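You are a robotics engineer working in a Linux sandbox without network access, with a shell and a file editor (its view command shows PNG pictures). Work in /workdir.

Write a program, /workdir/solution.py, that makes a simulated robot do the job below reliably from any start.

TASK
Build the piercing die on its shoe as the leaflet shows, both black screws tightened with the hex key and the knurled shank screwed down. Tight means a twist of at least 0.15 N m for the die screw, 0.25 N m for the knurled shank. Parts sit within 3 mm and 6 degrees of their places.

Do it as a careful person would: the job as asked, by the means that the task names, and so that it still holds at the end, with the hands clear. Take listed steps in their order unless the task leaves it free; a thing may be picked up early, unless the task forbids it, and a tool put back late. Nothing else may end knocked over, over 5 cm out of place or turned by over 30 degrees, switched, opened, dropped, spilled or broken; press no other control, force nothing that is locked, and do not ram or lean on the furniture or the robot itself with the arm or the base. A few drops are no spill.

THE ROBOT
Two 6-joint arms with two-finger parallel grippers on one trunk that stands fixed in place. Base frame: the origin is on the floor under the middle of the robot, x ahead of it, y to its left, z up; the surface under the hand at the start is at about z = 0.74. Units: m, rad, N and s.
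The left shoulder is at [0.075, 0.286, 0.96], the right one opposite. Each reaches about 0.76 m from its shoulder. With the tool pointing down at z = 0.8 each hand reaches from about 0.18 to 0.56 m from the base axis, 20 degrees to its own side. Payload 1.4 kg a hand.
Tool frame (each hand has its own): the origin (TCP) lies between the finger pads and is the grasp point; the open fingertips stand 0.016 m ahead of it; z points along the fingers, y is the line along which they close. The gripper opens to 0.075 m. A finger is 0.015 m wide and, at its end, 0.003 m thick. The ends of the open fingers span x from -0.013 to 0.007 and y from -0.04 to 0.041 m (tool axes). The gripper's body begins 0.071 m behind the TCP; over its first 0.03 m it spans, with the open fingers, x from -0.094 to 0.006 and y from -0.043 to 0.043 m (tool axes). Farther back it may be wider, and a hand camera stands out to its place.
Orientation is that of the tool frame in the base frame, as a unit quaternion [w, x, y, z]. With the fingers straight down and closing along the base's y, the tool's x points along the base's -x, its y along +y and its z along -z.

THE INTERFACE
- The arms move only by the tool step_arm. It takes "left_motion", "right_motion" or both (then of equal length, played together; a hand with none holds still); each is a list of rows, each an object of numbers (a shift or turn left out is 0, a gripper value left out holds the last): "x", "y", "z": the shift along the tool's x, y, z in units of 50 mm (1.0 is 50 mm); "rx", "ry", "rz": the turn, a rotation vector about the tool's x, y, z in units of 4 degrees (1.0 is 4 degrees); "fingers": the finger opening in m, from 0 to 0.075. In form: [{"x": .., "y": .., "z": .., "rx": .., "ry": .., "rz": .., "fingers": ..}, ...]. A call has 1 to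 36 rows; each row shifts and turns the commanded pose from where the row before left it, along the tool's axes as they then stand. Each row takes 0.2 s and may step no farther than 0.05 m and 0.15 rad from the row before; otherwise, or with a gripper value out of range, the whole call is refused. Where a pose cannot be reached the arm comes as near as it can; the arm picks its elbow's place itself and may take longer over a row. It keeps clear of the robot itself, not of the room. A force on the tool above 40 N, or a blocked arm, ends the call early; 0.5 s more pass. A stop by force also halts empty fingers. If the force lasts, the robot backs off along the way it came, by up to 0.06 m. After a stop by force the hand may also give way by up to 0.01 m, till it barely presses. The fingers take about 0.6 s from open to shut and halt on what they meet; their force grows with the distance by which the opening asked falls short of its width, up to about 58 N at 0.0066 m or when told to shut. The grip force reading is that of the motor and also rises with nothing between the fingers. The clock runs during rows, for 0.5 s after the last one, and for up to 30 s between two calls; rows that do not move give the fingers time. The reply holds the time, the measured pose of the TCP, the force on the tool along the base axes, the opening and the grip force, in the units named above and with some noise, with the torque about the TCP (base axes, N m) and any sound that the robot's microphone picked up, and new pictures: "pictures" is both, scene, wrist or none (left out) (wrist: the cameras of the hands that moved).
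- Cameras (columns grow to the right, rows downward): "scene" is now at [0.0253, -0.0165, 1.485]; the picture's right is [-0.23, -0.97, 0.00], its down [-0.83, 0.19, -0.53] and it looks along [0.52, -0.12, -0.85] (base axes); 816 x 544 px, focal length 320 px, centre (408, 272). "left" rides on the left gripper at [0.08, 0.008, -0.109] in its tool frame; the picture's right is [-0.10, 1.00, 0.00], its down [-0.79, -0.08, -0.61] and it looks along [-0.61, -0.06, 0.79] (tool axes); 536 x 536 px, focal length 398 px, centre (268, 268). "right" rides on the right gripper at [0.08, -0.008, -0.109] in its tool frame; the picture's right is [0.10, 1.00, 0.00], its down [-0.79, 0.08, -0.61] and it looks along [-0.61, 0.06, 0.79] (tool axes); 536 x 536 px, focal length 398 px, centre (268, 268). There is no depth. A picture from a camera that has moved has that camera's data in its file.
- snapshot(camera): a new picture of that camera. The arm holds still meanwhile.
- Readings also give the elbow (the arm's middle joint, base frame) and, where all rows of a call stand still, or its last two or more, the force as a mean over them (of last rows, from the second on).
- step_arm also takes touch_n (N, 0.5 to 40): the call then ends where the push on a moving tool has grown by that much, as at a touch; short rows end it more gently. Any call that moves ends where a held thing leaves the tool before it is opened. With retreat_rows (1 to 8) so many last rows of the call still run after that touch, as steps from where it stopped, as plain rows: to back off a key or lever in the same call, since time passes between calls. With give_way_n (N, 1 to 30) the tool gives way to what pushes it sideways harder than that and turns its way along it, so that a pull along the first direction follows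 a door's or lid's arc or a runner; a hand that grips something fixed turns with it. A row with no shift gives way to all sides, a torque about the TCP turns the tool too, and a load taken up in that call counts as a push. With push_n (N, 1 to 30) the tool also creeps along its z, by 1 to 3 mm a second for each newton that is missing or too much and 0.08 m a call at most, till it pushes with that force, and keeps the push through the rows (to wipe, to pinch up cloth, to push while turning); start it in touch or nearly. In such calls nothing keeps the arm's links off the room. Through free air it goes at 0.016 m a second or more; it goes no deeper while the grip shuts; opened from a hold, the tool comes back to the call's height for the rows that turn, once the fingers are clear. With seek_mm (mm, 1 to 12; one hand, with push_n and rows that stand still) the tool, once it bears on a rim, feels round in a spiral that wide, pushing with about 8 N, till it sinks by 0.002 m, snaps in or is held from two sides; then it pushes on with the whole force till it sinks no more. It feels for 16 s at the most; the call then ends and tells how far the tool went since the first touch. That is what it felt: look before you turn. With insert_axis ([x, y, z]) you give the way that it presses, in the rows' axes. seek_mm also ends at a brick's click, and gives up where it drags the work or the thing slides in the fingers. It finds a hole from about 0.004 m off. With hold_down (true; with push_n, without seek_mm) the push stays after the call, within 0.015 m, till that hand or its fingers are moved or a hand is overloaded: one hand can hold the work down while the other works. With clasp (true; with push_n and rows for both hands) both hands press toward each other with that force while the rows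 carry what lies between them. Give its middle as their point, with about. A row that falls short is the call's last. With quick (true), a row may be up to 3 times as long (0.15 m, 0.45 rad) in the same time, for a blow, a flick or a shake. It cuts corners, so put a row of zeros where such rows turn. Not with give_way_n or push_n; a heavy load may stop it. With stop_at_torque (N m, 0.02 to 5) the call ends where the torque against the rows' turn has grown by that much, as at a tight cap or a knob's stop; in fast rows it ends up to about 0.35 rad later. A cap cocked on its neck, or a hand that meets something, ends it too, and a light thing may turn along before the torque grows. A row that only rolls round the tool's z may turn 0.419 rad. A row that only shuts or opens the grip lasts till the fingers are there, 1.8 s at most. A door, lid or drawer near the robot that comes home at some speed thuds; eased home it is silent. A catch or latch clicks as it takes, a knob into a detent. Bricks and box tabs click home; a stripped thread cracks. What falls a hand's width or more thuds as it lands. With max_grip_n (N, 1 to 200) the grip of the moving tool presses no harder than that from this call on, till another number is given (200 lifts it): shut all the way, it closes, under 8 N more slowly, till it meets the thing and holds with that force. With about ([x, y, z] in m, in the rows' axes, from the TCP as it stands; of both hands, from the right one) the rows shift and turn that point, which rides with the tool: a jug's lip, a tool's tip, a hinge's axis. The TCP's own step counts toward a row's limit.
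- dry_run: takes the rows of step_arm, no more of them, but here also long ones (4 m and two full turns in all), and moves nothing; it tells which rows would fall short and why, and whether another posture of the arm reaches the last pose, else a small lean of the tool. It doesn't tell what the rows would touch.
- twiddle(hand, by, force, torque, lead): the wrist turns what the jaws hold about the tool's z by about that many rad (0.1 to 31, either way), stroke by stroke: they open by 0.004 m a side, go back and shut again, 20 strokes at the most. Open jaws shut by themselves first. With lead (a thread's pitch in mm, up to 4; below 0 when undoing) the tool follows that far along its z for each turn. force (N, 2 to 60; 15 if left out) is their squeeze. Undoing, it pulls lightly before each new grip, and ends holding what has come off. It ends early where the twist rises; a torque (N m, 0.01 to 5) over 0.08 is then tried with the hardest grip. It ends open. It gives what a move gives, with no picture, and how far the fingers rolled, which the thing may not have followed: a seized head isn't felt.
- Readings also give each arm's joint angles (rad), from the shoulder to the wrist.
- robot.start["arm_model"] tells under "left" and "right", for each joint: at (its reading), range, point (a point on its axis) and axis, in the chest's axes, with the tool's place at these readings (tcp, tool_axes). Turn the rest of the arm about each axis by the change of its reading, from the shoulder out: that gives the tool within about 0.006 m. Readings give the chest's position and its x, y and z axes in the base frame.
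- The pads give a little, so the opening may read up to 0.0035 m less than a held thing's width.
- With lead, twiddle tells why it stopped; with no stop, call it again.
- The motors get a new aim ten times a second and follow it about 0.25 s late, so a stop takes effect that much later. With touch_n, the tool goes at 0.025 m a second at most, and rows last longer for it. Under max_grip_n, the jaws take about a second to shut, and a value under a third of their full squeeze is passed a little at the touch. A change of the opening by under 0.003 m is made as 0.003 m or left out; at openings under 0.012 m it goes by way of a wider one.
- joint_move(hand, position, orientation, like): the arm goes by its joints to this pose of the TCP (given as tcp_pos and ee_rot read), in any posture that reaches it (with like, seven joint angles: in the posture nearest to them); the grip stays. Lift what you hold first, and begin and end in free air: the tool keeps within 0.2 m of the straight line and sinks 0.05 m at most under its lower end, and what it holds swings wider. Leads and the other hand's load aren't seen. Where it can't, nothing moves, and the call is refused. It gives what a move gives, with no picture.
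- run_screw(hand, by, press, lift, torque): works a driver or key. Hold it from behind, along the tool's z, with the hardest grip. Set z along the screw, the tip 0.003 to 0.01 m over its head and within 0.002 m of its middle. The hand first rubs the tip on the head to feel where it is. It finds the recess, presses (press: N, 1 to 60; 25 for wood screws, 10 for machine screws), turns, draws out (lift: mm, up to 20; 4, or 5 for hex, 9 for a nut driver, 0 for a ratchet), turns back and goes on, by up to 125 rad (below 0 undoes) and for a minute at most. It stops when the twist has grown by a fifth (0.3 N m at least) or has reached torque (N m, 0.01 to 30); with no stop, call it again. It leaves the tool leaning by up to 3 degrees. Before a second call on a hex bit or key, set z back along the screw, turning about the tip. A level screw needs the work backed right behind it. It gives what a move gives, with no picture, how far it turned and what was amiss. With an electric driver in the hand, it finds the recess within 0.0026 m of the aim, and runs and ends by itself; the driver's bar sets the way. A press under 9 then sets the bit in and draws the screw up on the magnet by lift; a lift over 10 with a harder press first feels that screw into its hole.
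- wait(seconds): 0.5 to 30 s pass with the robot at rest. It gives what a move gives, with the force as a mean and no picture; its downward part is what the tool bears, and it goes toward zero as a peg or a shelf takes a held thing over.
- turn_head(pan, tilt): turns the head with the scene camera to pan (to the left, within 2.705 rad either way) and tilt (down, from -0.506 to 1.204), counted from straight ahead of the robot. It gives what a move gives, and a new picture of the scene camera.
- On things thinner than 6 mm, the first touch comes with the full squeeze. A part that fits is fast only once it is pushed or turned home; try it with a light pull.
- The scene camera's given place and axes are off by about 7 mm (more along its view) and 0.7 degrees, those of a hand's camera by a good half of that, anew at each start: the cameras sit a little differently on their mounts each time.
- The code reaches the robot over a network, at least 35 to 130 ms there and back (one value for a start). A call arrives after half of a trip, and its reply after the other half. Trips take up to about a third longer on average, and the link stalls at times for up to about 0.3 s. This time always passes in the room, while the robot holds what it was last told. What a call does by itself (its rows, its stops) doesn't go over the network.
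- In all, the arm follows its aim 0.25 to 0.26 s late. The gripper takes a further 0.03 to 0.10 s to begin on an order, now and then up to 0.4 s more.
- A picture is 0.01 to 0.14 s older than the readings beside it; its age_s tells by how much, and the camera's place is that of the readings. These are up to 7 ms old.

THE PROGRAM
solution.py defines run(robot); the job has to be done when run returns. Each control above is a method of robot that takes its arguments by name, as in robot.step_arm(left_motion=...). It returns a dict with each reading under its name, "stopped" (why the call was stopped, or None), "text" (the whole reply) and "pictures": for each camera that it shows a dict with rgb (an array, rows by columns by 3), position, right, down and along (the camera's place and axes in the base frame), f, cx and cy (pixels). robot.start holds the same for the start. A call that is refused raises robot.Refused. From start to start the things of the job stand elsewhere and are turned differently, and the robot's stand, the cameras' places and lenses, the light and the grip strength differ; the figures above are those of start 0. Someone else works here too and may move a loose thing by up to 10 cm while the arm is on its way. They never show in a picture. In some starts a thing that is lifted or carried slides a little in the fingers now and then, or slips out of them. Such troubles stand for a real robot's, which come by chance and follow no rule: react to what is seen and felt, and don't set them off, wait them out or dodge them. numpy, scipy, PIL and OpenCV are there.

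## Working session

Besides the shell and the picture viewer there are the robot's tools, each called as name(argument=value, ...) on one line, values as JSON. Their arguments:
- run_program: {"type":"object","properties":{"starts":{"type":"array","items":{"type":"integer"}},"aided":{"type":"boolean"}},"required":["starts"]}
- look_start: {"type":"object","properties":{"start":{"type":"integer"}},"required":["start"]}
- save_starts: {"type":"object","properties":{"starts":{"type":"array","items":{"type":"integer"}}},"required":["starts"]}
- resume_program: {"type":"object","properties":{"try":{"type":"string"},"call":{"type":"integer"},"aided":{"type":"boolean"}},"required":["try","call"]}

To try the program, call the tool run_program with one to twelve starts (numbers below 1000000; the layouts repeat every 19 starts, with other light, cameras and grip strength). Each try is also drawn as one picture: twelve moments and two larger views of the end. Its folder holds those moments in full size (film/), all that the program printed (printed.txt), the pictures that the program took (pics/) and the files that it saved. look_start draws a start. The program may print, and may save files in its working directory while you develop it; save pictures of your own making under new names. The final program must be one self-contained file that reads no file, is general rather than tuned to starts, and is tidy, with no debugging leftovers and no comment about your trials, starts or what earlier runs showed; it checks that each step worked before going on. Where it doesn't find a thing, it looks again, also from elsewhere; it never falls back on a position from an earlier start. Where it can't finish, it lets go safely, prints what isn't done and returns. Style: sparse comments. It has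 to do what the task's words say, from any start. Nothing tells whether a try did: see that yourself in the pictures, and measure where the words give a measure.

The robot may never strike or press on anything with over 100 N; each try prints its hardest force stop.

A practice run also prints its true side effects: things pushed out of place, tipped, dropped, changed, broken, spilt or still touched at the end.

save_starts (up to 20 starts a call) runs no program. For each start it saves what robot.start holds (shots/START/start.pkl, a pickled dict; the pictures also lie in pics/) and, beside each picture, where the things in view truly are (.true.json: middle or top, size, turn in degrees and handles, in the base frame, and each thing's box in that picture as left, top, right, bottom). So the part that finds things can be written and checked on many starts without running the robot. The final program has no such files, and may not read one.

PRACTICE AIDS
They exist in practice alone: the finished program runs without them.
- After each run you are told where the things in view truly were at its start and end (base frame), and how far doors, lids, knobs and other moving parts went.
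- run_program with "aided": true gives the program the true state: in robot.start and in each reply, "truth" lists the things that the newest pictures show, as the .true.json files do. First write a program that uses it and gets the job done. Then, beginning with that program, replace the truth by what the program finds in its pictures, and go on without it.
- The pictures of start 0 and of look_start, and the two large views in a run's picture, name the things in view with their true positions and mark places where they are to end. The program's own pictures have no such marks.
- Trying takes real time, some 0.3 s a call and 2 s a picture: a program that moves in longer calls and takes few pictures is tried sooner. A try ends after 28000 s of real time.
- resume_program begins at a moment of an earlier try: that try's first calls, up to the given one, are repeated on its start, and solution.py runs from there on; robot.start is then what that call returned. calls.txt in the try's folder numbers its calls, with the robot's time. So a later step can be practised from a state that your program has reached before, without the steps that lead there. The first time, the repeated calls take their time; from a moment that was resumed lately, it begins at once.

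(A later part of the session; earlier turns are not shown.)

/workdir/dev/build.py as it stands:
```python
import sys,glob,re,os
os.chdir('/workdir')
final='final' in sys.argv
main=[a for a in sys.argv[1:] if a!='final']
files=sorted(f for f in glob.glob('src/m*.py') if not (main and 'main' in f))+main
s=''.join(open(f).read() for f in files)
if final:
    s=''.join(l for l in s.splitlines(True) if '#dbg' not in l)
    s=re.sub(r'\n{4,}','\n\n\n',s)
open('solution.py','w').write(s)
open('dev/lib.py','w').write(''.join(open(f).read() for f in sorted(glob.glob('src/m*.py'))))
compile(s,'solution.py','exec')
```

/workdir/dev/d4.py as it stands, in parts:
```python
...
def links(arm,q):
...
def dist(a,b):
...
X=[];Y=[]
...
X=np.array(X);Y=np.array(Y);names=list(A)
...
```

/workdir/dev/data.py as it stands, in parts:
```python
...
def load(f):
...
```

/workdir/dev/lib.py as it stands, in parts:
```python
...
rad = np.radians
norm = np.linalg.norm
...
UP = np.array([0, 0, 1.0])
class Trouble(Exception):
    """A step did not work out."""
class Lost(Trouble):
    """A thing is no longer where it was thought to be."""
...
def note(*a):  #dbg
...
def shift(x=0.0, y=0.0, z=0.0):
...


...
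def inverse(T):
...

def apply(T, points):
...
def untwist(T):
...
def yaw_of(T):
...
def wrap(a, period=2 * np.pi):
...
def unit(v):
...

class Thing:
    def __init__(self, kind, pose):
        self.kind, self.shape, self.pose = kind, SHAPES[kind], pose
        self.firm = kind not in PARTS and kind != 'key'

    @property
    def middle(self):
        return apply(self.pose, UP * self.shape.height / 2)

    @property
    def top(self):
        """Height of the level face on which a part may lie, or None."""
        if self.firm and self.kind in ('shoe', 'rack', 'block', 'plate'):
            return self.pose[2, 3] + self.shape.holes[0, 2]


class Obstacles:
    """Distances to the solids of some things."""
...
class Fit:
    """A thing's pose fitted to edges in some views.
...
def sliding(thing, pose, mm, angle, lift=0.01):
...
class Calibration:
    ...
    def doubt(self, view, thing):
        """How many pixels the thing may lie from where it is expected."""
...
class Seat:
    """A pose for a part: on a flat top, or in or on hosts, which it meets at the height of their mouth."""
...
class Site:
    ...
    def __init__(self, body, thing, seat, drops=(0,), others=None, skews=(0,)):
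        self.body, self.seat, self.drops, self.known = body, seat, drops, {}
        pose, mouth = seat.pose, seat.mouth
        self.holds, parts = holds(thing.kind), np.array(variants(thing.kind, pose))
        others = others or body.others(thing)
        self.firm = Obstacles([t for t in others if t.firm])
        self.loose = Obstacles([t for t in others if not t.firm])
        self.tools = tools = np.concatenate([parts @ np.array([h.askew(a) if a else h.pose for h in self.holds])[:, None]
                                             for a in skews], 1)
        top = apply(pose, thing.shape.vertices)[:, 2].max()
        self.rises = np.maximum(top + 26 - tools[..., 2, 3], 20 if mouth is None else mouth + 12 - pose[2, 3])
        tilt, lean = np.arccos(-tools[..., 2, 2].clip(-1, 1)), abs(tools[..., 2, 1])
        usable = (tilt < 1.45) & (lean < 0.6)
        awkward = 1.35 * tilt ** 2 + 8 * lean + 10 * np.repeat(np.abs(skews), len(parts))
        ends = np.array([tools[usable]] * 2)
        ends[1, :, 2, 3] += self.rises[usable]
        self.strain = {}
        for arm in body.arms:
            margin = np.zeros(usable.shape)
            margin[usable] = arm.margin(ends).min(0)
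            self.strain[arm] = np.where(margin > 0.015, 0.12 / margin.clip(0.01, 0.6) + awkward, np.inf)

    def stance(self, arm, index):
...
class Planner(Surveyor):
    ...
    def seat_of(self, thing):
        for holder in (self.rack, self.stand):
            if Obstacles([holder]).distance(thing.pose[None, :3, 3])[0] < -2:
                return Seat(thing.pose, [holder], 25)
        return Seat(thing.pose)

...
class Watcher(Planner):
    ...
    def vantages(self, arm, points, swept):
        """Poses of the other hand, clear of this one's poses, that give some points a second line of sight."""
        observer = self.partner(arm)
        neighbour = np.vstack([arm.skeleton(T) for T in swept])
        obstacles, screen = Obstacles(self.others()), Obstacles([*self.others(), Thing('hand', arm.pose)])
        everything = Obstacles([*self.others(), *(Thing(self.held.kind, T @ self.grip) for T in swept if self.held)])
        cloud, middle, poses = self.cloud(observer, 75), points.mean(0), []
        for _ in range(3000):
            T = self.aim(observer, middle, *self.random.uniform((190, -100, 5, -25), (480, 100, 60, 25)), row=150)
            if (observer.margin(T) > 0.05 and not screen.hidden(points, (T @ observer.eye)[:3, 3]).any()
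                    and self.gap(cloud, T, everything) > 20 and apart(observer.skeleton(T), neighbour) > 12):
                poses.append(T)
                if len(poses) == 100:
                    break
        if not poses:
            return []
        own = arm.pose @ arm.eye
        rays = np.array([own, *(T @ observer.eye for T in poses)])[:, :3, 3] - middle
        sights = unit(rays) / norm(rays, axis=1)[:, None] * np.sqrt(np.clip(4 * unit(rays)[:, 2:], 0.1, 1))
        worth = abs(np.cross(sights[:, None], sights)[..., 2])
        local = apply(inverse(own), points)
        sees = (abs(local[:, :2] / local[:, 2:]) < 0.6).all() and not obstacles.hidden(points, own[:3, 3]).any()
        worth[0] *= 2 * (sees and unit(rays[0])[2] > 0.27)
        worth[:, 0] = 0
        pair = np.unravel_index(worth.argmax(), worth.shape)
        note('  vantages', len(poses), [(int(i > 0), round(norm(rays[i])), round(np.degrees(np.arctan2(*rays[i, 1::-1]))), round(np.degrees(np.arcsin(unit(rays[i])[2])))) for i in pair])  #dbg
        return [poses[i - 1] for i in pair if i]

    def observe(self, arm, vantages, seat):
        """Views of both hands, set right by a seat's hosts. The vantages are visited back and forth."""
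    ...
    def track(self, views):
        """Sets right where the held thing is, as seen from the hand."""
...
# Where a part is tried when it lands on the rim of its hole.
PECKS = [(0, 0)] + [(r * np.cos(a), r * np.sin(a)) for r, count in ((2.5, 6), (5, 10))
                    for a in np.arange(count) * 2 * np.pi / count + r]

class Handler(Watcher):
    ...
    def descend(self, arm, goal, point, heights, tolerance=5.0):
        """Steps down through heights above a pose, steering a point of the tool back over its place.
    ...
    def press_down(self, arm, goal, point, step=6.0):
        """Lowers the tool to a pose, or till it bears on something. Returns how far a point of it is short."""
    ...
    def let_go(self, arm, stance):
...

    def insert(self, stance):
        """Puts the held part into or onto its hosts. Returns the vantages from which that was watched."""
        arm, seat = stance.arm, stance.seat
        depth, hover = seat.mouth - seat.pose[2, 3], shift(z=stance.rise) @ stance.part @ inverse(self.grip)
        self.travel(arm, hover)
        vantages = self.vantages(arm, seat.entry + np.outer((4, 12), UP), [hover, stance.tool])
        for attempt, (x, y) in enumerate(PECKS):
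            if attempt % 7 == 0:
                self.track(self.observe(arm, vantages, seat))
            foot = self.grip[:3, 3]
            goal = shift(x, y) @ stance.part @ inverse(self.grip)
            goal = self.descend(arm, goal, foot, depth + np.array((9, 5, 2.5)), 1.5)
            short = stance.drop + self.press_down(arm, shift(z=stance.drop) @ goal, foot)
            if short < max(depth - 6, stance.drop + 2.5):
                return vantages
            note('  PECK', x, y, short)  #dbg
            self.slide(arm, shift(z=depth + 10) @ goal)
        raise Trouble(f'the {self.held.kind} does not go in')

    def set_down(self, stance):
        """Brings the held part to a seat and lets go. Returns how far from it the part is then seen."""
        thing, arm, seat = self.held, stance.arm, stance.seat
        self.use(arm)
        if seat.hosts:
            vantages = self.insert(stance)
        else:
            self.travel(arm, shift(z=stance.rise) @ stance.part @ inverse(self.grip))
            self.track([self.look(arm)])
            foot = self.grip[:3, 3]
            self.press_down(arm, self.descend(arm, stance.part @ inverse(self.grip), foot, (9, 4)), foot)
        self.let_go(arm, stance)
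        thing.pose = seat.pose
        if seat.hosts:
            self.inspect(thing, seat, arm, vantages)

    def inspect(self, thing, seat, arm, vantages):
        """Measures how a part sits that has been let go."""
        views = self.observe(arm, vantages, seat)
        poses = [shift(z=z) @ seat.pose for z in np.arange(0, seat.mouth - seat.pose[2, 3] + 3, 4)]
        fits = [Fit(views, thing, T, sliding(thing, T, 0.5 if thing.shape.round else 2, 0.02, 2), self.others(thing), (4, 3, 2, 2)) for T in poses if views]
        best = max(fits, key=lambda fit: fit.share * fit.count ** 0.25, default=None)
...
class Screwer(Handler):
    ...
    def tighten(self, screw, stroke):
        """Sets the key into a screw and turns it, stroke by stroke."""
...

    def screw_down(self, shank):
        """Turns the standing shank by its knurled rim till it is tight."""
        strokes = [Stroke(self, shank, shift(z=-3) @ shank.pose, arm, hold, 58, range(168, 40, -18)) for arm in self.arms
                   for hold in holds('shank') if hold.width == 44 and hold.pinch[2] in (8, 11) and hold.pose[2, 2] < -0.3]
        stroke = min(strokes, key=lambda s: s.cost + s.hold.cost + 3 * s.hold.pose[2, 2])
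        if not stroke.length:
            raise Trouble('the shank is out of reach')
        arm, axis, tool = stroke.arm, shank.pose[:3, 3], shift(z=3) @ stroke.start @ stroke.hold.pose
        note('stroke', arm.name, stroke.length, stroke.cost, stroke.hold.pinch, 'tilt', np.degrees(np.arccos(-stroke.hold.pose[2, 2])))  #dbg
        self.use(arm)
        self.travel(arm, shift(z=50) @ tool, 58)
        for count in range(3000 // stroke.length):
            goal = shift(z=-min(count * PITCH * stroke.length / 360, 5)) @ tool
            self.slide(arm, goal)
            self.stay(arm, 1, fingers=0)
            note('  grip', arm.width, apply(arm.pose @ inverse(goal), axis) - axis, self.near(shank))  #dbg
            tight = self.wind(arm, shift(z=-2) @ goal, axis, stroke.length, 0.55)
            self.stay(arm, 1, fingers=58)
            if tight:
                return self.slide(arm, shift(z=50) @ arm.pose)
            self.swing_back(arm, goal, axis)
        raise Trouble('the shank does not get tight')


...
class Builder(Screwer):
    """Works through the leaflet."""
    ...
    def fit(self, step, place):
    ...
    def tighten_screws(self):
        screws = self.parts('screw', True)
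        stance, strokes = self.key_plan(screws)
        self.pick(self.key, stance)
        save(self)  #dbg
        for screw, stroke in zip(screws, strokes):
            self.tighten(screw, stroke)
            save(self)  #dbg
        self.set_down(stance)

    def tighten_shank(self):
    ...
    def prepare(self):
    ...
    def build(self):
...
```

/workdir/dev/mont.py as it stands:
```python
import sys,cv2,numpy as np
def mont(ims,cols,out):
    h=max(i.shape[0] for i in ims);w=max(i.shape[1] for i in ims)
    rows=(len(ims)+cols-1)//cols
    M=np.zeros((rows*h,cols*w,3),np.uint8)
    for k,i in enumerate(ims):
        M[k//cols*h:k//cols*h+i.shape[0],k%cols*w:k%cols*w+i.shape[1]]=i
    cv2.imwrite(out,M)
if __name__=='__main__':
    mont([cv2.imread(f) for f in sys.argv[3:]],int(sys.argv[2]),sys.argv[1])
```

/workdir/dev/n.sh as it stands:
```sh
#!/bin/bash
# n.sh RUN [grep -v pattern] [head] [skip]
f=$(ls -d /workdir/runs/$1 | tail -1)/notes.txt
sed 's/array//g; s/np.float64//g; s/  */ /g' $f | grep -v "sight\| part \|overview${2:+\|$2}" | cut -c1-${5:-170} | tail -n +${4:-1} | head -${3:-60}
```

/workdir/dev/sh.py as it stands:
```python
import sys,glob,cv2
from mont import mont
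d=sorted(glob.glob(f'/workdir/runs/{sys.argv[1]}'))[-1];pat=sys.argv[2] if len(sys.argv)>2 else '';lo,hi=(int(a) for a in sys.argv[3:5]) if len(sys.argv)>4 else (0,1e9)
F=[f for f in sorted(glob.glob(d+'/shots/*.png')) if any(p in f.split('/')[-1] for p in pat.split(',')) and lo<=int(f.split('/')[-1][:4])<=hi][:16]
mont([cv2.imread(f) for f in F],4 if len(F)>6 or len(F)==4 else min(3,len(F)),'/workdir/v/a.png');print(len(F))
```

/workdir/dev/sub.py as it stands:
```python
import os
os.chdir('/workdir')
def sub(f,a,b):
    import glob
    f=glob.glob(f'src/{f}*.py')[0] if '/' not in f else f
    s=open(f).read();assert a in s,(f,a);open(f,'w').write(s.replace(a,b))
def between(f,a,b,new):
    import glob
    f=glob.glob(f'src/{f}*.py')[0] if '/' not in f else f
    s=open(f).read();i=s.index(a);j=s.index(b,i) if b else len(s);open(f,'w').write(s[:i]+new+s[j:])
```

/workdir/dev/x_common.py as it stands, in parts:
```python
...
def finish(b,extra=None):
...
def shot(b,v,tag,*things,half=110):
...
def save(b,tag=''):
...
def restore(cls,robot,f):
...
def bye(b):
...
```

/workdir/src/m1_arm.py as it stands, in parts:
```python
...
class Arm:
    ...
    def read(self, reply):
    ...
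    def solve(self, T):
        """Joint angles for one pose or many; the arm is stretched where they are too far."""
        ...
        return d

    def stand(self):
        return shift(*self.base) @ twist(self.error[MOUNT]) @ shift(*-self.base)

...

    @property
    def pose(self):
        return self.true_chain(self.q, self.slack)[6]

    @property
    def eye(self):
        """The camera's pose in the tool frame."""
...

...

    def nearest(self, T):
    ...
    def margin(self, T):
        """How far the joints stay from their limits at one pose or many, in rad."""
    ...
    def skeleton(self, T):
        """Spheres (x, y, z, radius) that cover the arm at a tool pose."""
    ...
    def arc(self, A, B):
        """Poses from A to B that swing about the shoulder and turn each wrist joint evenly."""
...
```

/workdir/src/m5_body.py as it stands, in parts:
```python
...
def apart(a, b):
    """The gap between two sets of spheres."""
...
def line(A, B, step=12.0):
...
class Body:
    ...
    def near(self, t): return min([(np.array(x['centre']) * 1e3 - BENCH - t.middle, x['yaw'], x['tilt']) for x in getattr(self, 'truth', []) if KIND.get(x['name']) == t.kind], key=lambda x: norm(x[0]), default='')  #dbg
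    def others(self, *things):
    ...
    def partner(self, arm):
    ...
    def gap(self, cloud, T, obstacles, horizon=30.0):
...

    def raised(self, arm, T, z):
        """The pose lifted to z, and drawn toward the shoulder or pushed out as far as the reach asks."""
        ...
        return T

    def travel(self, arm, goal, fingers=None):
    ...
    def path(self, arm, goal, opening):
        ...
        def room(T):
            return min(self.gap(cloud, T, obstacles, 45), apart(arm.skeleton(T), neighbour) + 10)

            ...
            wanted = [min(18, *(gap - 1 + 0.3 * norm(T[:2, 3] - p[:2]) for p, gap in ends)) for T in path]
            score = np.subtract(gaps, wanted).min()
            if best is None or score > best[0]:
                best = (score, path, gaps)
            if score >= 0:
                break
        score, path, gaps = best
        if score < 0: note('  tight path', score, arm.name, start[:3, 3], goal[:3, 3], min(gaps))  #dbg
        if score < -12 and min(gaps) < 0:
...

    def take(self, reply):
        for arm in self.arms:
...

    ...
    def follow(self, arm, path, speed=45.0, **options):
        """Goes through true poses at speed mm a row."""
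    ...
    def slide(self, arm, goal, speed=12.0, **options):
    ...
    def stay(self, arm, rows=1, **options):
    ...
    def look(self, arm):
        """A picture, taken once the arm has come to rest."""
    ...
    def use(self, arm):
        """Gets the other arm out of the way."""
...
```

View /workdir/v/a.png

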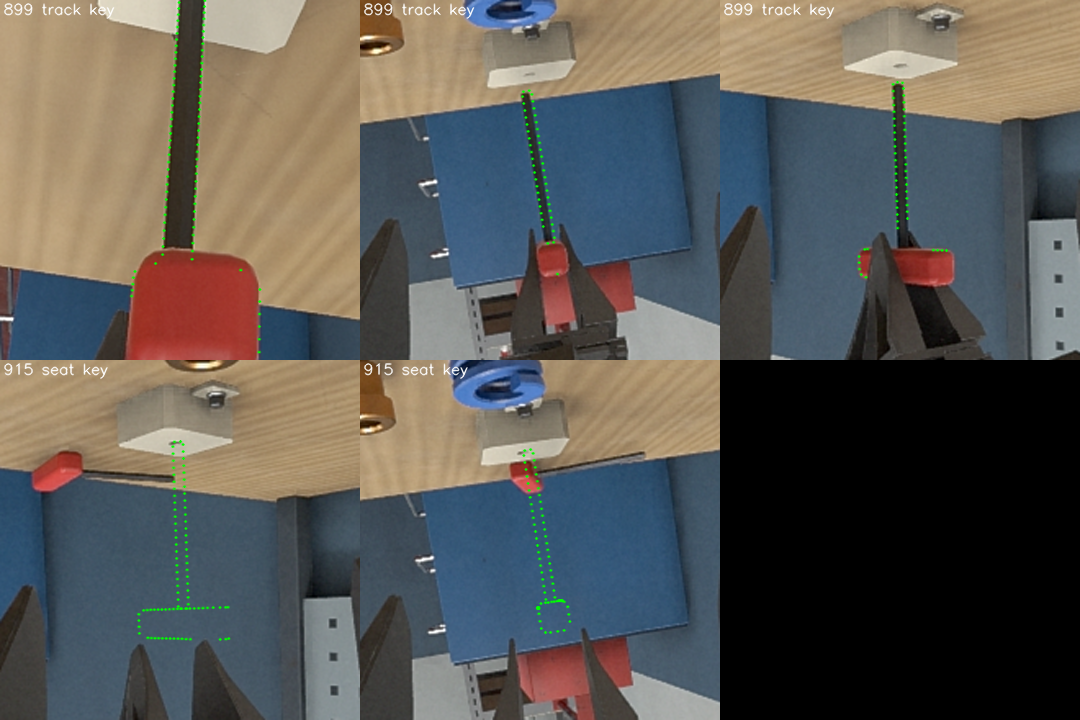

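```bash
cd /workdir/dev && export OMP_NUM_THREADS=1 OPENBLAS_NUM_THREADS=1 && cat > d5.py <<'E'
from data import *
exec('def links'+open('d4.py').read().split('def links')[1].split('X=[]')[0])
F=[f for f in sorted(glob.glob('../runs/043_start1/shots/*track.pkl')) if int(f.split('/')[-1][:4])>1136][:2]
D=[pickle.load(open(f,'rb')) for f in F];own,v=D[0]['view'],D[1]['view'];R=own.arm
print(own.tool,v.tool,own.q,v.q)
for z in (0,-5,-10,-20,-40):
    T=shift(z=z)@own.tool;A=links(R,R.solve(T));B=links(v.arm,v.q)
    print(z,round(apart(R.skeleton(T),v.arm.skeleton(v.tool))),sorted((round(dist(A[i],B[j])),i,j) for i in A for j in B)[:6])
E
python d5.py; python - <<'E'
import json
print(json.load(open('/workdir/runs/043_start1/pics/'+sorted(__import__('os').listdir('/workdir/runs/043_start1/pics'))[0])).keys())
E
ls ../runs/043_start1/film | head -20; ls ../runs/043_start1/pics | wc -l; du -sh ../runs; df -h /workdir | tail -1
```

```text
[[  0.69  -0.72   0.   447.69]
 [ -0.72  -0.69   0.01 -54.32]
 [ -0.01  -0.01  -1.   160.89]
 [  0.     0.     0.     1.  ]] [[  0.31   0.92  -0.24 495.09]
 [  0.5   -0.37  -0.78  60.38]
 [ -0.81   0.12  -0.58 192.07]
 [  0.     0.     0.     1.  ]] [0.67 0.74 1.11 1.24 0.   1.68] [-0.28  0.93  0.81  1.41 -0.96 -1.8 ]
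0 19 [(108, 'finger', 'finger'), (118, 'motor', 'finger'), (144, 'cam', 'finger'), (144, 'motor', 'motor'), (148, 'finger', 'motor'), (157, 'wrist', 'finger')]
-5 19 [(108, 'finger', 'finger'), (116, 'motor', 'finger'), (141, 'cam', 'finger'), (144, 'motor', 'motor'), (150, 'finger', 'motor'), (155, 'wrist', 'finger')]
-10 18 [(108, 'finger', 'finger'), (114, 'motor', 'finger'), (139, 'cam', 'finger'), (144, 'motor', 'motor'), (151, 'finger', 'motor'), (153, 'wrist', 'finger')]
-20 17 [(107, 'finger', 'finger'), (111, 'motor', 'finger'), (134, 'cam', 'finger'), (145, 'motor', 'motor'), (148, 'wrist', 'finger'), (150, 'wrist', 'motor')]
-40 16 [(107, 'finger', 'finger'), (108, 'motor', 'finger'), (125, 'cam', 'finger'), (140, 'wrist', 'finger'), (145, 'motor', 'motor'), (146, 'wrist', 'motor')]
dict_keys(['position', 'right', 'down', 'along', 'f', 'cx', 'cy', 'age_s'])
00_523s.png
01_616s.png
02_721s.png
03_845s.png
04_989s.png
05_1156s.png
06_1285s.png
07_1500s.png
08_1756s.png
09_2050s.png
10_2398s.png
11_2536s.png
374
4.7G	../runs
/dev/vda        252G  6.2G   75G   8% /
```

```bash
cd /workdir && python -c "
import cv2
im=cv2.imread('runs/043_start1/film/09_2050s.png');print(im.shape);h,w=im.shape[:2]
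cv2.imwrite('v/a.png',cv2.resize(im[int(h*.15):int(h*.7),int(w*.25):int(w*.8)],None,fx=2,fy=2,interpolation=cv2.INTER_CUBIC))"; sed -n '1150,1165p' runs/043_start1/calls.txt | cut -c1-200; head -3 runs/043_start1/calls.txt | cut -c1-200
```

```text
(400, 640, 3)
1150 1528.6 s snapshot
1151 1534.4 s step_arm
1152 1535.1 s step_arm
1153 1535.9 s step_arm
1154 1536.0 s snapshot
1155 1537.0 s step_arm
1156 1537.8 s step_arm
1157 1538.5 s step_arm
1158 1539.7 s step_arm
1159 1540.7 s step_arm
1160 1541.4 s step_arm
1161 1542.2 s step_arm
1162 1542.9 s step_arm
1163 1543.7 s step_arm
1164 1544.4 s step_arm
1165 1545.1 s step_arm
1 2.6 s step_arm
2 5.4 s step_arm
3 6.5 s turn_head
```

View /workdir/v/a.png

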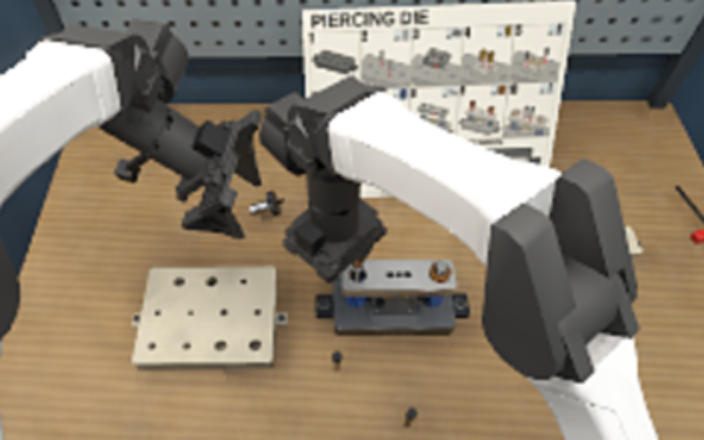

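```bash
cd /workdir/dev && export OMP_NUM_THREADS=1 OPENBLAS_NUM_THREADS=1 && cat > d6.py <<'E'
exec(open('d4.py').read().split('M=np')[0])
print('rows static, cols moving');print(X[Y==0].min(0).round());print(np.sort(X[Y==0],0)[3].round())
print([t for _,_,t in D if 'other arm' in t][:3])
E
python d6.py
cat > x_g.py <<'E'

def run(robot):
    b=restore(Builder,robot,'043_start1/state1136.pkl');L,R=b.arms;b.take(robot.wait(seconds=.5));out=[]
    for a in b.arms: a.command=a.reading
    def dry(arm,d):
        st=untwist(inverse(arm.command)@shift(*d)@arm.command)/np.r_[[50]*3,[rad(4)]*3]
        r=robot.dry_run(**{arm.name+'_motion':[dict(zip(('x','y','z','rx','ry','rz'),st.tolist()))]});note(arm.name,d,r['text'][:150])
    for d in ((0,0,-10),(0,0,-20),(0,0,-40),(0,10,0),(0,20,0),(0,40,0),(20,0,0),(-20,0,0),(0,0,20)): dry(R,d)
    for d in ((0,0,10),(0,0,20),(0,0,40),(0,-10,0),(0,-20,0),(0,-40,0),(20,0,0),(-20,0,0),(0,0,-20)): dry(L,d)
    b.stay(L,2,fingers=0);note('closed')
    for d in ((0,0,-20),(0,0,-40),(0,20,0),(0,40,0),(0,60,0)): dry(R,d)
    robot.turn_head(pan=2.6,tilt=-0.4)
E
cd .. && python dev/build.py dev/x_common.py dev/x_g.py
```

```text
['upper', 'fore', 'fore2', 'wrist', 'motor', 'finger', 'cam']
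rows static, cols moving
[[350. 276. 151. 151. 131. 119.  90.]
 [343. 262. 136. 136. 162. 171. 128.]
 [250. 202. 124. 124. 119. 103.  89.]
 [243. 186. 136. 130. 107.  75.  53.]
 [244. 186. 137.  97.  80.  56.  36.]
 [264. 205. 156.  97.  78.  53.  32.]
 [289. 232. 134.  76.  27.  13.  26.]]
[[396. 314. 185. 166. 144. 134. 119.]
 [367. 285. 178. 172. 171. 176. 174.]
 [264. 205. 145. 144. 135. 122. 116.]
 [262. 205. 151. 141. 120. 101.  64.]
 [266. 222. 149. 134. 105.  78.  58.]
 [297. 274. 173. 135.  95.  73.  70.]
 [313. 280. 155.  87.  48.  36.  66.]]
['left hand would fall short: row 1 (row 1: the arm would meet the other arm; short by 0.027 m and 0.105 rad; no clear posture reaches the last pose from here; it does with the tool turned by [-0.017, 0.227, -0.122] rad about the base axes)', 'left hand would fall short: row 1 (row 1: the arm would meet the other arm; short by 0.019 m and 0.035 rad; no clear posture reaches the last pose from here; it does with the tool turned by [-0.244, 0.0, -0.105] rad about the base axes)', 'left hand would fall short: row 1 (row 1: the arm would meet the other arm; short by 0.049 m and 0.192 rad; no clear posture reaches the last pose from here; it does with the tool turned by [-0.227, 0.0, -0.122] rad about the base axes)']
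```

resume_program(try="043_start1", call=1154)

```text
start 1: the program ran to its end; ended at 1542 s after 26 calls; force stops 0; side effects: die bush is still touched; picture: runs/044_start1/film.png
truly, at the start (base frame, m): guide pillar middle [0.493, 0.22, 0.801], turned -90.0 degrees; dowel pin middle [0.571, 0.049, 0.757], turned -74.0 degrees; die button middle [0.655, 0.178, 0.752], turned 39.0 degrees; die spring middle [0.592, -0.161, 0.765], turned 62.0 degrees; punch middle [0.355, -0.022, 0.764], turned 161.0 degrees; guide pillar middle [0.493, 0.17, 0.801], turned -90.0 degrees; dowel pin middle [0.605, 0.137, 0.757], turned 37.0 degrees; die button middle [0.375, 0.023, 0.752], turned -173.0 degrees; die spring middle [0.535, -0.288, 0.765], turned 70.0 degrees; guide bush middle [0.48, -0.378, 0.753], turned -77.0 degrees; punch middle [0.273, -0.118, 0.764], turned -120.0 degrees; die block middle [0.356, -0.33, 0.748], turned 153.0 degrees; punch plate middle [0.361, -0.175, 0.749], turned 80.0 degrees; die screw middle [0.599, -0.094, 0.745], turned 7.0 degrees; die screw middle [0.57, 0.097, 0.745], turned -115.0 degrees; knurled shank middle [0.651, 0.09, 0.759], turned 116.0 degrees
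truly, at the end (base frame, m): guide pillar middle [0.458, -0.052, 0.8], turned -90.0 degrees; dowel pin middle [0.44, -0.133, 0.762], turned -89.0 degrees; die button middle [0.458, -0.097, 0.778], turned -7.0 degrees; die spring middle [0.458, -0.052, 0.79], turned 74.0 degrees; guide bush middle [0.456, -0.05, 0.881], turned -75.0 degrees; punch middle [0.355, -0.022, 0.764], turned 161.0 degrees; guide pillar middle [0.458, -0.168, 0.8], turned -165.0 degrees; dowel pin middle [0.476, -0.087, 0.762], turned -23.0 degrees; die button middle [0.458, -0.122, 0.778], turned 158.0 degrees; die spring middle [0.458, -0.168, 0.79], turned 86.0 degrees; guide bush middle [0.458, -0.169, 0.829], turned -154.0 degrees; punch middle [0.273, -0.118, 0.764], turned -120.0 degrees; die block middle [0.458, -0.11, 0.773], turned -90.0 degrees; punch plate middle [0.458, -0.111, 0.824], turned 90.0 degrees; die screw middle [0.476, -0.133, 0.774], turned -92.0 degrees
```

```bash
cd /workdir && cat runs/044_start1/notes.txt | cut -c1-160
```

```text
right (0, 0, -10) every row is in reach
right (0, 0, -20) every row is in reach
right (0, 0, -40) every row is in reach
right (0, 10, 0) every row is in reach
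right (0, 20, 0) right hand would fall short: row 1 (row 1: the arm would meet the other arm; short by 0.005 m and 0.0 rad; no clear posture reaches the last po
right (0, 40, 0) right hand would fall short: row 1 (row 1: the arm would meet the other arm; short by 0.025 m and 0.0 rad; no clear posture reaches the last po
right (20, 0, 0) every row is in reach
right (-20, 0, 0) every row is in reach
right (0, 0, 20) every row is in reach
left (0, 0, 10) every row is in reach
left (0, 0, 20) every row is in reach
left (0, 0, 40) left hand would fall short: row 1 (row 1: joint 4 at its end (1 is at the shoulder); short by 0.011 m and 0.0 rad; no clear posture reaches the 
left (0, -10, 0) every row is in reach
left (0, -20, 0) left hand would fall short: row 1 (row 1: the arm would meet the other arm; short by 0.004 m and 0.0 rad; no clear posture reaches the last pos
left (0, -40, 0) left hand would fall short: row 1 (row 1: the arm would meet the other arm; short by 0.024 m and 0.0 rad; no clear posture reaches the last pos
left (20, 0, 0) every row is in reach
left (-20, 0, 0) every row is in reach
left (0, 0, -20) every row is in reach
closed
right (0, 0, -20) right hand would fall short: row 1 (row 1: the arm would meet the other arm; short by 0.012 m and 0.0 rad; no clear posture reaches the last p
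right (0, 0, -40) right hand would fall short: row 1 (row 1: the arm would meet the other arm; short by 0.032 m and 0.0 rad; no clear posture reaches the last p
right (0, 20, 0) right hand would fall short: row 1 (row 1: the arm would meet the other arm; short by 0.01 m and 0.0 rad; no clear posture reaches the last pos
right (0, 40, 0) right hand would fall short: row 1 (row 1: the arm would meet the other arm; short by 0.03 m and 0.0 rad; no clear posture reaches the last pos
right (0, 60, 0) right hand would fall short: row 1 (row 1: the arm would meet the other arm; short by 0.05 m and 0.0 rad; no clear posture reaches the last pos
```

```bash
cd /workdir && export OMP_NUM_THREADS=1 OPENBLAS_NUM_THREADS=1
PYTHONPATH=dev python - <<'E'
from sub import *
sub('m8_','apart(observer.skeleton(T), neighbour) > 12','apart(observer.skeleton(T), neighbour) > 45')
sub('m5_','apart(arm.skeleton(T), neighbour) + 10)','apart(arm.skeleton(T), neighbour) - 10)')
sub('m8_','''PECKS = [(0, 0)] + [(r * np.cos(a), r * np.sin(a)) for r, count in ((2.5, 6), (5, 10))
                    for a in np.arange(count) * 2 * np.pi / count + r]''','''PECKS = [(r * np.cos(a), r * np.sin(a)) for r, count in ((0, 2), (1.8, 6), (3.6, 9), (5.5, 11))
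         for a in np.arange(count) * 2 * np.pi / count + r]''')
between('m8_','    def insert(self',None,'''    def insert(self, stance):
        """Puts the held part into or onto its hosts. Returns the vantages from which that was watched."""
        arm, seat = stance.arm, stance.seat
        hover = shift(z=stance.rise) @ stance.part @ inverse(self.grip)
        self.travel(arm, hover)
        vantages = self.vantages(arm, seat.entry + np.outer((4, 12), UP), [hover, stance.tool])
        for attempt, (x, y) in enumerate(PECKS):
            if attempt % 7 == 1 or attempt == 0:
                self.track(self.observe(arm, vantages, seat))
            foot, goal = self.grip[:3, 3], shift(x, y) @ stance.part @ inverse(self.grip)
            goal = self.descend(arm, goal, foot, seat.depth + np.array((9, 5, 2.5)), 1.2)
            if self.push_in(stance, goal, vantages):
                return vantages
            note('  PECK', x, y)  #dbg
            self.slide(arm, shift(z=seat.depth + 10) @ goal)
        raise Trouble(f'the {self.held.kind} does not go in')

    def push_in(self, stance, goal, vantages):
        """Lowers the held part. Returns whether it went in; looks where the feel leaves a doubt."""
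        arm, seat, grip = stance.arm, stance.seat, self.grip
        short = stance.drop + self.press_down(arm, shift(z=stance.drop) @ goal, grip[:3, 3])
        if not min(stance.drop + 2.5, seat.depth - 10) < short < seat.depth - 2 and self.held.kind != 'shank':
            return short < seat.depth - 2
        self.track(self.observe(arm, vantages, seat))
        foot = self.held.pose[:3, 3] - seat.entry
        note('  foot', foot)  #dbg
        if foot[2] > -4 or norm(foot[:2]) > (1.8 if self.held.kind == 'shank' else 3):
            self.grip = grip
            return False
        if foot[2] > stance.drop + 4 - seat.depth:
            self.press_down(arm, shift(z=stance.drop) @ stance.part @ inverse(self.grip), self.grip[:3, 3], 9)
        return True

    def set_down(self, stance):
        """Brings the held part to a seat and lets go."""
        thing, arm, seat = self.held, stance.arm, stance.seat
        self.use(arm)
        if seat.hosts:
            vantages = self.insert(stance)
        else:
            self.travel(arm, shift(z=stance.rise) @ stance.part @ inverse(self.grip))
            self.track([self.look(arm)])
            foot = self.grip[:3, 3]
            self.press_down(arm, self.descend(arm, stance.part @ inverse(self.grip), foot, (9, 4)), foot)
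        self.let_go(arm, stance)
        thing.pose, thing.seat = seat.pose, seat
        if seat.hosts:
            self.inspect(thing, self.observe(arm, vantages, seat))

    def inspect(self, thing, views):
        """Checks that a part that was let go sits in its seat."""
        seat, play = thing.seat, 0.5 if thing.shape.round else 2
        poses = [shift(z=z) @ seat.pose for z in (0, *np.arange(5, seat.depth + 3, 4))]
        fits = [Fit(views, thing, T, sliding(thing, T, play, 0.02, 1.5), self.others(thing), (4, 3, 2, 2)) for T in poses]
        best = max(fits, key=lambda fit: fit.share + 0.12 * (fit is fits[0]))
        off = best.pose[:3, 3] - seat.pose[:3, 3]
        note('  inspect', thing.kind, best.share, best.count, off, np.degrees(wrap(yaw_of(best.pose) - yaw_of(seat.pose))), [round(float(f.share), 2) for f in fits][:6], self.near(thing))  #dbg
        for view in views: shot(self, view, 'seat', Thing(thing.kind, best.pose))  #dbg
        if best.share < 0.35 and fits[0].count > 30:
            raise Lost(thing, 'is not in its place')
        if not thing.shape.round or off[2] > 3.5:
            thing.pose = best.pose
        if off[2] > 3.5 or norm(off[:2]) > 3:
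            raise Trouble(f'the {thing.kind} does not sit right')
''')
sub('m7_','''    @property
    def entry(self):''','''    @property
    def depth(self):
        return self.mouth - self.pose[2, 3]

    @property
    def entry(self):''')
sub('m7_','''        for holder in (self.rack, self.stand):
''','''        if thing.seat:
            return Seat(thing.pose, thing.seat.hosts, thing.seat.mouth)
        for holder in (self.rack, self.stand):
''')
sub('m7_',"        pose, mouth = seat.pose, seat.mouth\n","        pose = seat.pose\n")
sub('m7_',"20 if mouth is None else mouth + 12 - pose[2, 3])","20 if seat.mouth is None else seat.depth + 12)")
sub('m3_','''class Thing:
    def __init__''','''class Thing:
    seat = None

    def __init__''')
sub('m8b_','''    def screw_down(self, shank):''','''    def screw_down(self, shank):''')
sub('m9_build','''        for screw, stroke in zip(screws, strokes):
            self.tighten(screw, stroke)
            save(self)  #dbg
        self.set_down(stance)
''','''        for screw, stroke in zip(screws, strokes):
            self.tighten(screw, stroke)
            save(self)  #dbg
        self.set_down(stance)
''')
E
cat > dev/x_f.py <<'E'

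def run(robot):
    R=open('/workdir/dev/RESUME').read().strip()
    if R: b=restore(Builder,robot,R)
    else: b=Builder(robot)
    t0=time.time()
    try:
        if not R: b.prepare();finish(b)
        b.build()
    except Trouble as e:
        print('GAVE UP',e,b.jobs[0][0]);note('GAVE UP',e);save(b)
    b.robot.turn_head(pan=-0.1,tilt=1.0) if 0 else None
    if not b.held: bye(b)
    print('calls',b.calls,'real',round(time.time()-t0),'cpu',round(time.process_time()))
E
echo 043_start1/state1136.pkl > dev/RESUME; python dev/build.py dev/x_common.py dev/x_f.py
```

```text
(no output)
```

resume_program(try="043_start1", call=1136, aided=true)

```text
start 1: the program crashed; ended at 1501 s after 0 calls; force stops 0; side effects: none; picture: runs/045_start1/film.png
truly, at the start (base frame, m): guide pillar middle [0.493, 0.22, 0.801], turned -90.0 degrees; dowel pin middle [0.571, 0.049, 0.757], turned -74.0 degrees; die button middle [0.655, 0.178, 0.752], turned 39.0 degrees; die spring middle [0.592, -0.161, 0.765], turned 62.0 degrees; punch middle [0.355, -0.022, 0.764], turned 161.0 degrees; guide pillar middle [0.493, 0.17, 0.801], turned -90.0 degrees; dowel pin middle [0.605, 0.137, 0.757], turned 37.0 degrees; die button middle [0.375, 0.023, 0.752], turned -173.0 degrees; die spring middle [0.535, -0.288, 0.765], turned 70.0 degrees; guide bush middle [0.48, -0.378, 0.753], turned -77.0 degrees; punch middle [0.273, -0.118, 0.764], turned -120.0 degrees; die block middle [0.356, -0.33, 0.748], turned 153.0 degrees; punch plate middle [0.361, -0.175, 0.749], turned 80.0 degrees; die screw middle [0.599, -0.094, 0.745], turned 7.0 degrees; die screw middle [0.57, 0.097, 0.745], turned -115.0 degrees; knurled shank middle [0.651, 0.09,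 0.759], turned 116.0 degrees
truly, at the end (base frame, m): guide pillar middle [0.458, -0.052, 0.8], turned -90.0 degrees; dowel pin middle [0.44, -0.133, 0.762], turned -89.0 degrees; die button middle [0.458, -0.097, 0.778], turned -7.0 degrees; die spring middle [0.458, -0.052, 0.79], turned 74.0 degrees; punch middle [0.355, -0.022, 0.764], turned 161.0 degrees; guide pillar middle [0.458, -0.168, 0.8], turned -165.0 degrees; dowel pin middle [0.476, -0.087, 0.762], turned -23.0 degrees; die button middle [0.458, -0.122, 0.778], turned 158.0 degrees; die spring middle [0.458, -0.168, 0.79], turned 86.0 degrees; guide bush middle [0.458, -0.169, 0.829], turned -154.0 degrees; punch middle [0.273, -0.118, 0.764], turned -120.0 degrees; die block middle [0.458, -0.11, 0.773], turned -90.0 degrees; punch plate middle [0.458, -0.111, 0.824], turned 90.0 degrees; die screw middle [0.476, -0.133, 0.774], turned -92.0 degrees; die screw middle [0.44, -0.087, 0.774], turned 152.0 degrees; knurled shank middle [0.651, 0.09, 0.759], turned 116.0 degrees
GAVE UP the bush could not be fitted fit a bush
Traceback (most recent call last):
  File "solution.py", line 2255, in run
    if not b.held: bye(b)
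                   ~~~^^^
  File "solution.py", line 2229, in bye
    for a in b.arms: b.park(a)
                     ~~~~~~^^^
  File "solution.py", line 1290, in park
    self.travel(arm, arm.around(75 * arm.side, 270, 260))
    ~~~~~~~~~~~^^^^^^^^^^^^^^^^^^^^^^^^^^^^^^^^^^^^^^^^^^
  File "solution.py", line 1189, in travel
    if not self.follow(arm, *self.path(arm, goal, max(arm.width, fingers or 0)), fingers=fingers):
                             ~~~~~~~~~^^^^^^^^^^^^^^^^^^^^^^^^^^^^^^^^^^^^^^^^^
  File "solution.py", line 1223, in path
    raise Trouble('no clear path')
lib.Trouble: no clear path
```

```bash
cd /workdir && export OMP_NUM_THREADS=1 OPENBLAS_NUM_THREADS=1 && PYTHONPATH=dev python - <<'E'
from sub import *
between('m5_','    def raised(self','    def take(self','''    def raised(self, arm, T, z, inward=0):
        """The pose lifted to z, and drawn toward the shoulder or pushed out as far as the reach asks."""
        outward = unit((T[:3, 3] - arm.base) * (1, 1, 0))
        for radial in (0, -10, 10, -20, 20, -35, 35, -50, 50, -75, 75, -100, 100, -140, 140):
            pose = shift(*outward * (radial - inward) + UP * max(z - T[2, 3], 0)) @ T
            if arm.margin(pose) > 0:
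                return pose
        return T

    def travel(self, arm, goal, fingers=None):
        if norm((arm.command - arm.reading)[:3, 3]) > 8:  # rows that fell a little short are not reported
            note('  RESYNC', arm.name, (arm.command - arm.reading)[:3, 3])  #dbg
            arm.command = arm.reading
        for _ in range(3):
            if not self.follow(arm, *self.path(arm, goal, max(arm.width, fingers or 0)), fingers=fingers):
                return
            self.slide(arm, self.raised(arm, arm.pose, arm.pose[2, 3] + 15, 15))
        raise Trouble(f'the {arm.name} arm is blocked')

    def path(self, arm, goal, opening):
        """The lowest clear path to a pose, and the speeds along it."""
        cloud = self.cloud(arm, opening)
        if arm is self.holder:
            cloud = np.vstack([cloud, np.insert(apply(self.grip, self.held.shape.skin), 3, 0, 1)])
        other, start = self.partner(arm), arm.pose
        load = [Thing(self.held.kind, other.pose @ self.grip)] if self.holder is other else []
        obstacles, neighbour = Obstacles(self.others() + load), other.skeleton(other.pose)

        def room(T):
            return min(self.gap(cloud, T, obstacles, 45), max(apart(arm.skeleton(T), neighbour) / 2, -5) + 5)

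        ends = [(T[:3, 3], room(T)) for T in (start, goal)]
        best = None
        for inward, z in product((0, 80, 160), (0, 60, 90, 120, 150, 180, 220, 260, 310)):
            if 0 < z < min(start[2, 3], goal[2, 3]):
                continue
            a, b = (self.raised(arm, T, z, inward) for T in (start, goal))
            path = [arm.nearest(T) for T in line(start, a) + arm.arc(a, b) + line(b, goal)]
            gaps = [room(T) for T in path]
            wanted = [min(18, *(gap - 1 + 0.3 * norm(T[:2, 3] - p[:2]) for p, gap in ends)) for T in path]
            score = np.subtract(gaps, wanted).min() + 4 * min(*gaps, 0)
            if best is None or score > best[0]:
                best = (score, path, gaps, np.subtract(gaps, wanted).min())
            if best[3] >= 0:
                break
        _, path, gaps, score = best
        if score < 0: note('  tight path', score, arm.name, start[:3, 3], goal[:3, 3], min(gaps))  #dbg
        if score < -12 and min(gaps) < 0:
            raise Trouble('no clear path')
        return path, np.clip(np.array(gaps) * 1.1, 12, 45)

''')
sub('m5_','''            score = np.subtract(gaps, wanted).min() + 4 * min(*gaps, 0)
            if best is None or score > best[0]:
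                best = (score, path, gaps, np.subtract(gaps, wanted).min())
            if best[3] >= 0:
                break
        _, path, gaps, score = best
''','''            score = np.subtract(gaps, wanted).min()
            if best is None or score > best[0]:
                best = (score, path, gaps)
            if score >= 0:
                break
        score, path, gaps = best
''')
sub('m5_','max(apart(arm.skeleton(T), neighbour) / 2, -5) + 5)','max(apart(arm.skeleton(T), neighbour) / 2 + 5, 0))')
E
python dev/build.py dev/x_common.py dev/x_f.py
```

```text
(no output)
```

resume_program(try="043_start1", call=1136, aided=true)

```text
start 1: the program ran to its end; ended at 1888 s after 235 calls; force stops 0; side effects: none; picture: runs/046_start1/film.png
truly, at the start (base frame, m): guide pillar middle [0.493, 0.22, 0.801], turned -90.0 degrees; dowel pin middle [0.571, 0.049, 0.757], turned -74.0 degrees; die button middle [0.655, 0.178, 0.752], turned 39.0 degrees; die spring middle [0.592, -0.161, 0.765], turned 62.0 degrees; punch middle [0.355, -0.022, 0.764], turned 161.0 degrees; guide pillar middle [0.493, 0.17, 0.801], turned -90.0 degrees; dowel pin middle [0.605, 0.137, 0.757], turned 37.0 degrees; die button middle [0.375, 0.023, 0.752], turned -173.0 degrees; die spring middle [0.535, -0.288, 0.765], turned 70.0 degrees; guide bush middle [0.48, -0.378, 0.753], turned -77.0 degrees; punch middle [0.273, -0.118, 0.764], turned -120.0 degrees; die block middle [0.356, -0.33, 0.748], turned 153.0 degrees; punch plate middle [0.361, -0.175, 0.749], turned 80.0 degrees; die screw middle [0.599, -0.094, 0.745], turned 7.0 degrees; die screw middle [0.57, 0.097, 0.745], turned -115.0 degrees; knurled shank middle [0.651,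 0.09, 0.759], turned 116.0 degrees
truly, at the end (base frame, m): knurled shank middle [0.458, -0.111, 0.859], turned 92.0 degrees
calls 1370 real 255 cpu 19
```

```bash
cd /workdir; dev/n.sh '046*' 'host\|wide\|settle\|miss' 90 1 150; cd dev; python sh.py '046*' 'seat'
```

```text
== state 1136 fit a bush
bush plan right 0.4 1.77 tilt 0 [ 1.5 0. 33. ] drop 6 [ 337.31 -596. 13.5 ] to [449.56 -56.25 75. ]
 spot bush q 2.38 1.0 share 0.49 161 [-1.5 -0.5 0. ] [-0.05 0.18 0.27 -0.1 ]
 grip 28.0 30.0 [ 0.58 -0.4 0.9 -0.3 -0.23 0.42]
 vantages 100 [(0, 158, -39, 61), (1, 312, 68, 16)]
 RESYNC left [ 7.85 1.21 -2.22]
 track 2 0.62 148 [-1.66 0.11 -1.37] [ 0.13 -2.74 -0.02]
 down 0.81 -1 [-0.37 0.17] F [-4.4 -3.4 0.7]
 inspect bush 0.6 169 [ 0.62 -0.45 0.96] -0.02 [0.6, 0.6, 0.31, 0.25, 0.22, 0.21] (([8.44, 3.25, 0.5 ]), -77.0, 0)
== state 1172 fit a punch
punch plan right 0.4 1.33 tilt 0 [ 1.5 0. 54. ] drop 4 [ 264.76 -121.99 23.5 ] to [ 449.41 -127.94 56. ]
 spot punch q 2.15 1.0 share 0.78 93 [1.5 2. 0. ] [-0.04 0.36 0.55 0.03]
 grip 12.4 14.0 [ 0.26 0.81 0.5 -0.22 -0.52 0.31]
 vantages 100 [(0, 177, 112, 64), (1, 331, 169, 32)]
 track 2 0.88 85 [-0.87 1.34 2.06] [ 0.23 0.06 -0.01]
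 down 0.02 -1 [0.71 0.59] F [-1.6 0.4 1.1]
 inspect punch 0.79 78 [-0.02 -0.12 0.91] -0.08 [0.79, 0.79, 0.31, 0.2, 0.16, 0.12] (([8.59, 4.94, 0.5 ]), 164.0, 0)
== state 1207 fit a punch
punch plan right 0.4 1.35 tilt 0 [ 1.5 0. 54. ] drop 4 [347.19 -26.54 23.5 ] to [ 449.61 -102.94 56. ]
 spot punch q 1.95 1.0 share 0.73 90 [-0.5 1.5 0. ] [-0.11 0.53 0.1 -0.35]
 grip 12.4 14.0 [ 0.02 -0.46 0.61 -0.22 -0.76 0.16]
 vantages 100 [(0, 177, 112, 65), (1, 303, 175, 20)]
 track 2 0.87 89 [-0.71 -0.14 1.38] [ 0.15 -0.2 -0.02]
 down 0.31 -1 [ 0.51 -0.75] F [2.6 1.1 0.6]
 inspect punch 0.66 85 [-0.07 -0.51 0.94] -0.05 [0.66, 0.73, 0.26, 0.3, 0.14, 0.17] (([8.39, 4.94, 0.5 ]), 56.0, 0)
== state 1242 fit a shank
shank plan left 3.23 3.04 tilt 80 [-7.88 0. 46.39] drop 0 [641.52 84.84 19.06] to [ 449.51 -115.44 92.5 ]
 RESYNC left [-4.12 0.32 -8.04]
 spot shank q 2.23 1.0 share 0.73 161 [ 2. -1. 0.] [-0.22 -0.57 0.56 0.61]
 grip 19.2 20.0 [ 0.71 0.52 0.62 -0.22 0.23 0.36]
 RESYNC left [ 5.26 -0.75 10.48]
 vantages 100 [(1, 286, -163, 21), (1, 284, -88, 23)]
 track 3 0.57 281 [-1.65 -0.92 -1. ] [ 0.09 0.16 -0.03]
 down -0.74 -1 [0.72 1.57] F [-3.3 1.3 1.1]
 track 2 0.82 123 [ 3.63 0.29 -1.33] [-0.04 0.06 0.21]
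 foot [ 5.36 -0.83 -9.97]
 PECK 0.0 0.0
 track 2 0.58 129 [ 3.33 0.36 -3.54] [-0.04 -0.48 0.23]
 down -2.26 -1 [-0.45 2.36] F [-1.7 1.9 0.4]
 track 2 0.9 125 [-0.17 -0.7 1.9 ] [-0.04 -0.65 0.21]
 foot [ 0.14 0.2 -10.01]
 inspect shank 0.84 190 [0.15 0.15 0.56] -0.09 [0.84, 0.86, 0.49, 0.48] (([8.49, 5.44, 0. ]), 114.0, 0)
== state 1309 screw the shank down
stroke right 168 4.14 (0, 0, 8) tilt 0.0
 grip 43.0 [ 1.25 -0.52 0.92] (([8.49, 5.44, 0. ]), 114.0, 0)
 wound 167.64 Tz 0.1 [] F [3.9 3.5 4.5] off [0.69 1.09 2.28]
 grip 42.8 [ 0.67 -2.22 -0.83] (([9.49, 5.44, 0. ]), -51.0, 0)
 wound 167.81 Tz 0.11 [] F [3.2 2.6 2.1] off [-0.13 3.5 0.87]
 grip 42.8 [ 0.53 -2.3 -2.61] (([ 8.49, 5.44, -1. ]), 144.0, 0)
 wound 167.39 Tz 0.09 [] F [-0.9 3.1 -0.3] off [-0.52 3.23 -0.92]
 grip 43.2 [ 0.36 -2.36 -0.94] (([ 8.49, 4.44, -1. ]), -20.0, 0)
 wound 167.64 Tz 0.1 [] F [4.6 2.7 3.8] off [-0.55 2.47 0.83]
 grip 43.2 [-0.52 -2.82 -0.95] (([ 7.49, 4.44, -2. ]), 176.0, 0)
 wound 167.82 Tz 0.06 [] F [-2. 1. 1.2] off [-0.72 3.27 0.44]
 grip 42.8 [-0.11 -3.21 -1.85] (([ 8.49, 4.44, -2. ]), 11.0, 0)
 wound 167.81 Tz 0.07 [] F [5.4 4.1 0.9] off [-0.96 2.71 0.3 ]
 grip 43.2 [-0.69 -3.75 -2.53] (([ 7.49, 4.44, -3. ]), -154.0, 0)
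 wound 167.25 Tz 0.1 [] F [ 3. 4.2 -0.4] off [-1.04 3.12 -0.76]
 grip 43.2 [-0.14 -4.06 -3.2 ] (([ 8.49, 4.44, -3. ]), 43.0, 0)
 wound 167.41 Tz 0.05 [] F [5.5 4.6 0.8] off [-0.87 3.23 -0.91]
 grip 42.8 [-0.84 -4.36 -2.5 ] (([ 7.49, 4.44, -4. ]), -121.0, 0)
 STOP right stopped in row 31 (right hand): the torque grew by the amount asked; the commanded pose is now the measured one [] [-5.3 -0.9 -0.7] 42.8
 wound 151.25 Tz 0.61 [0.41, 0.61] F [3.2 2.6 0.2] off [-2.23 3.3 -0.77]
8
```

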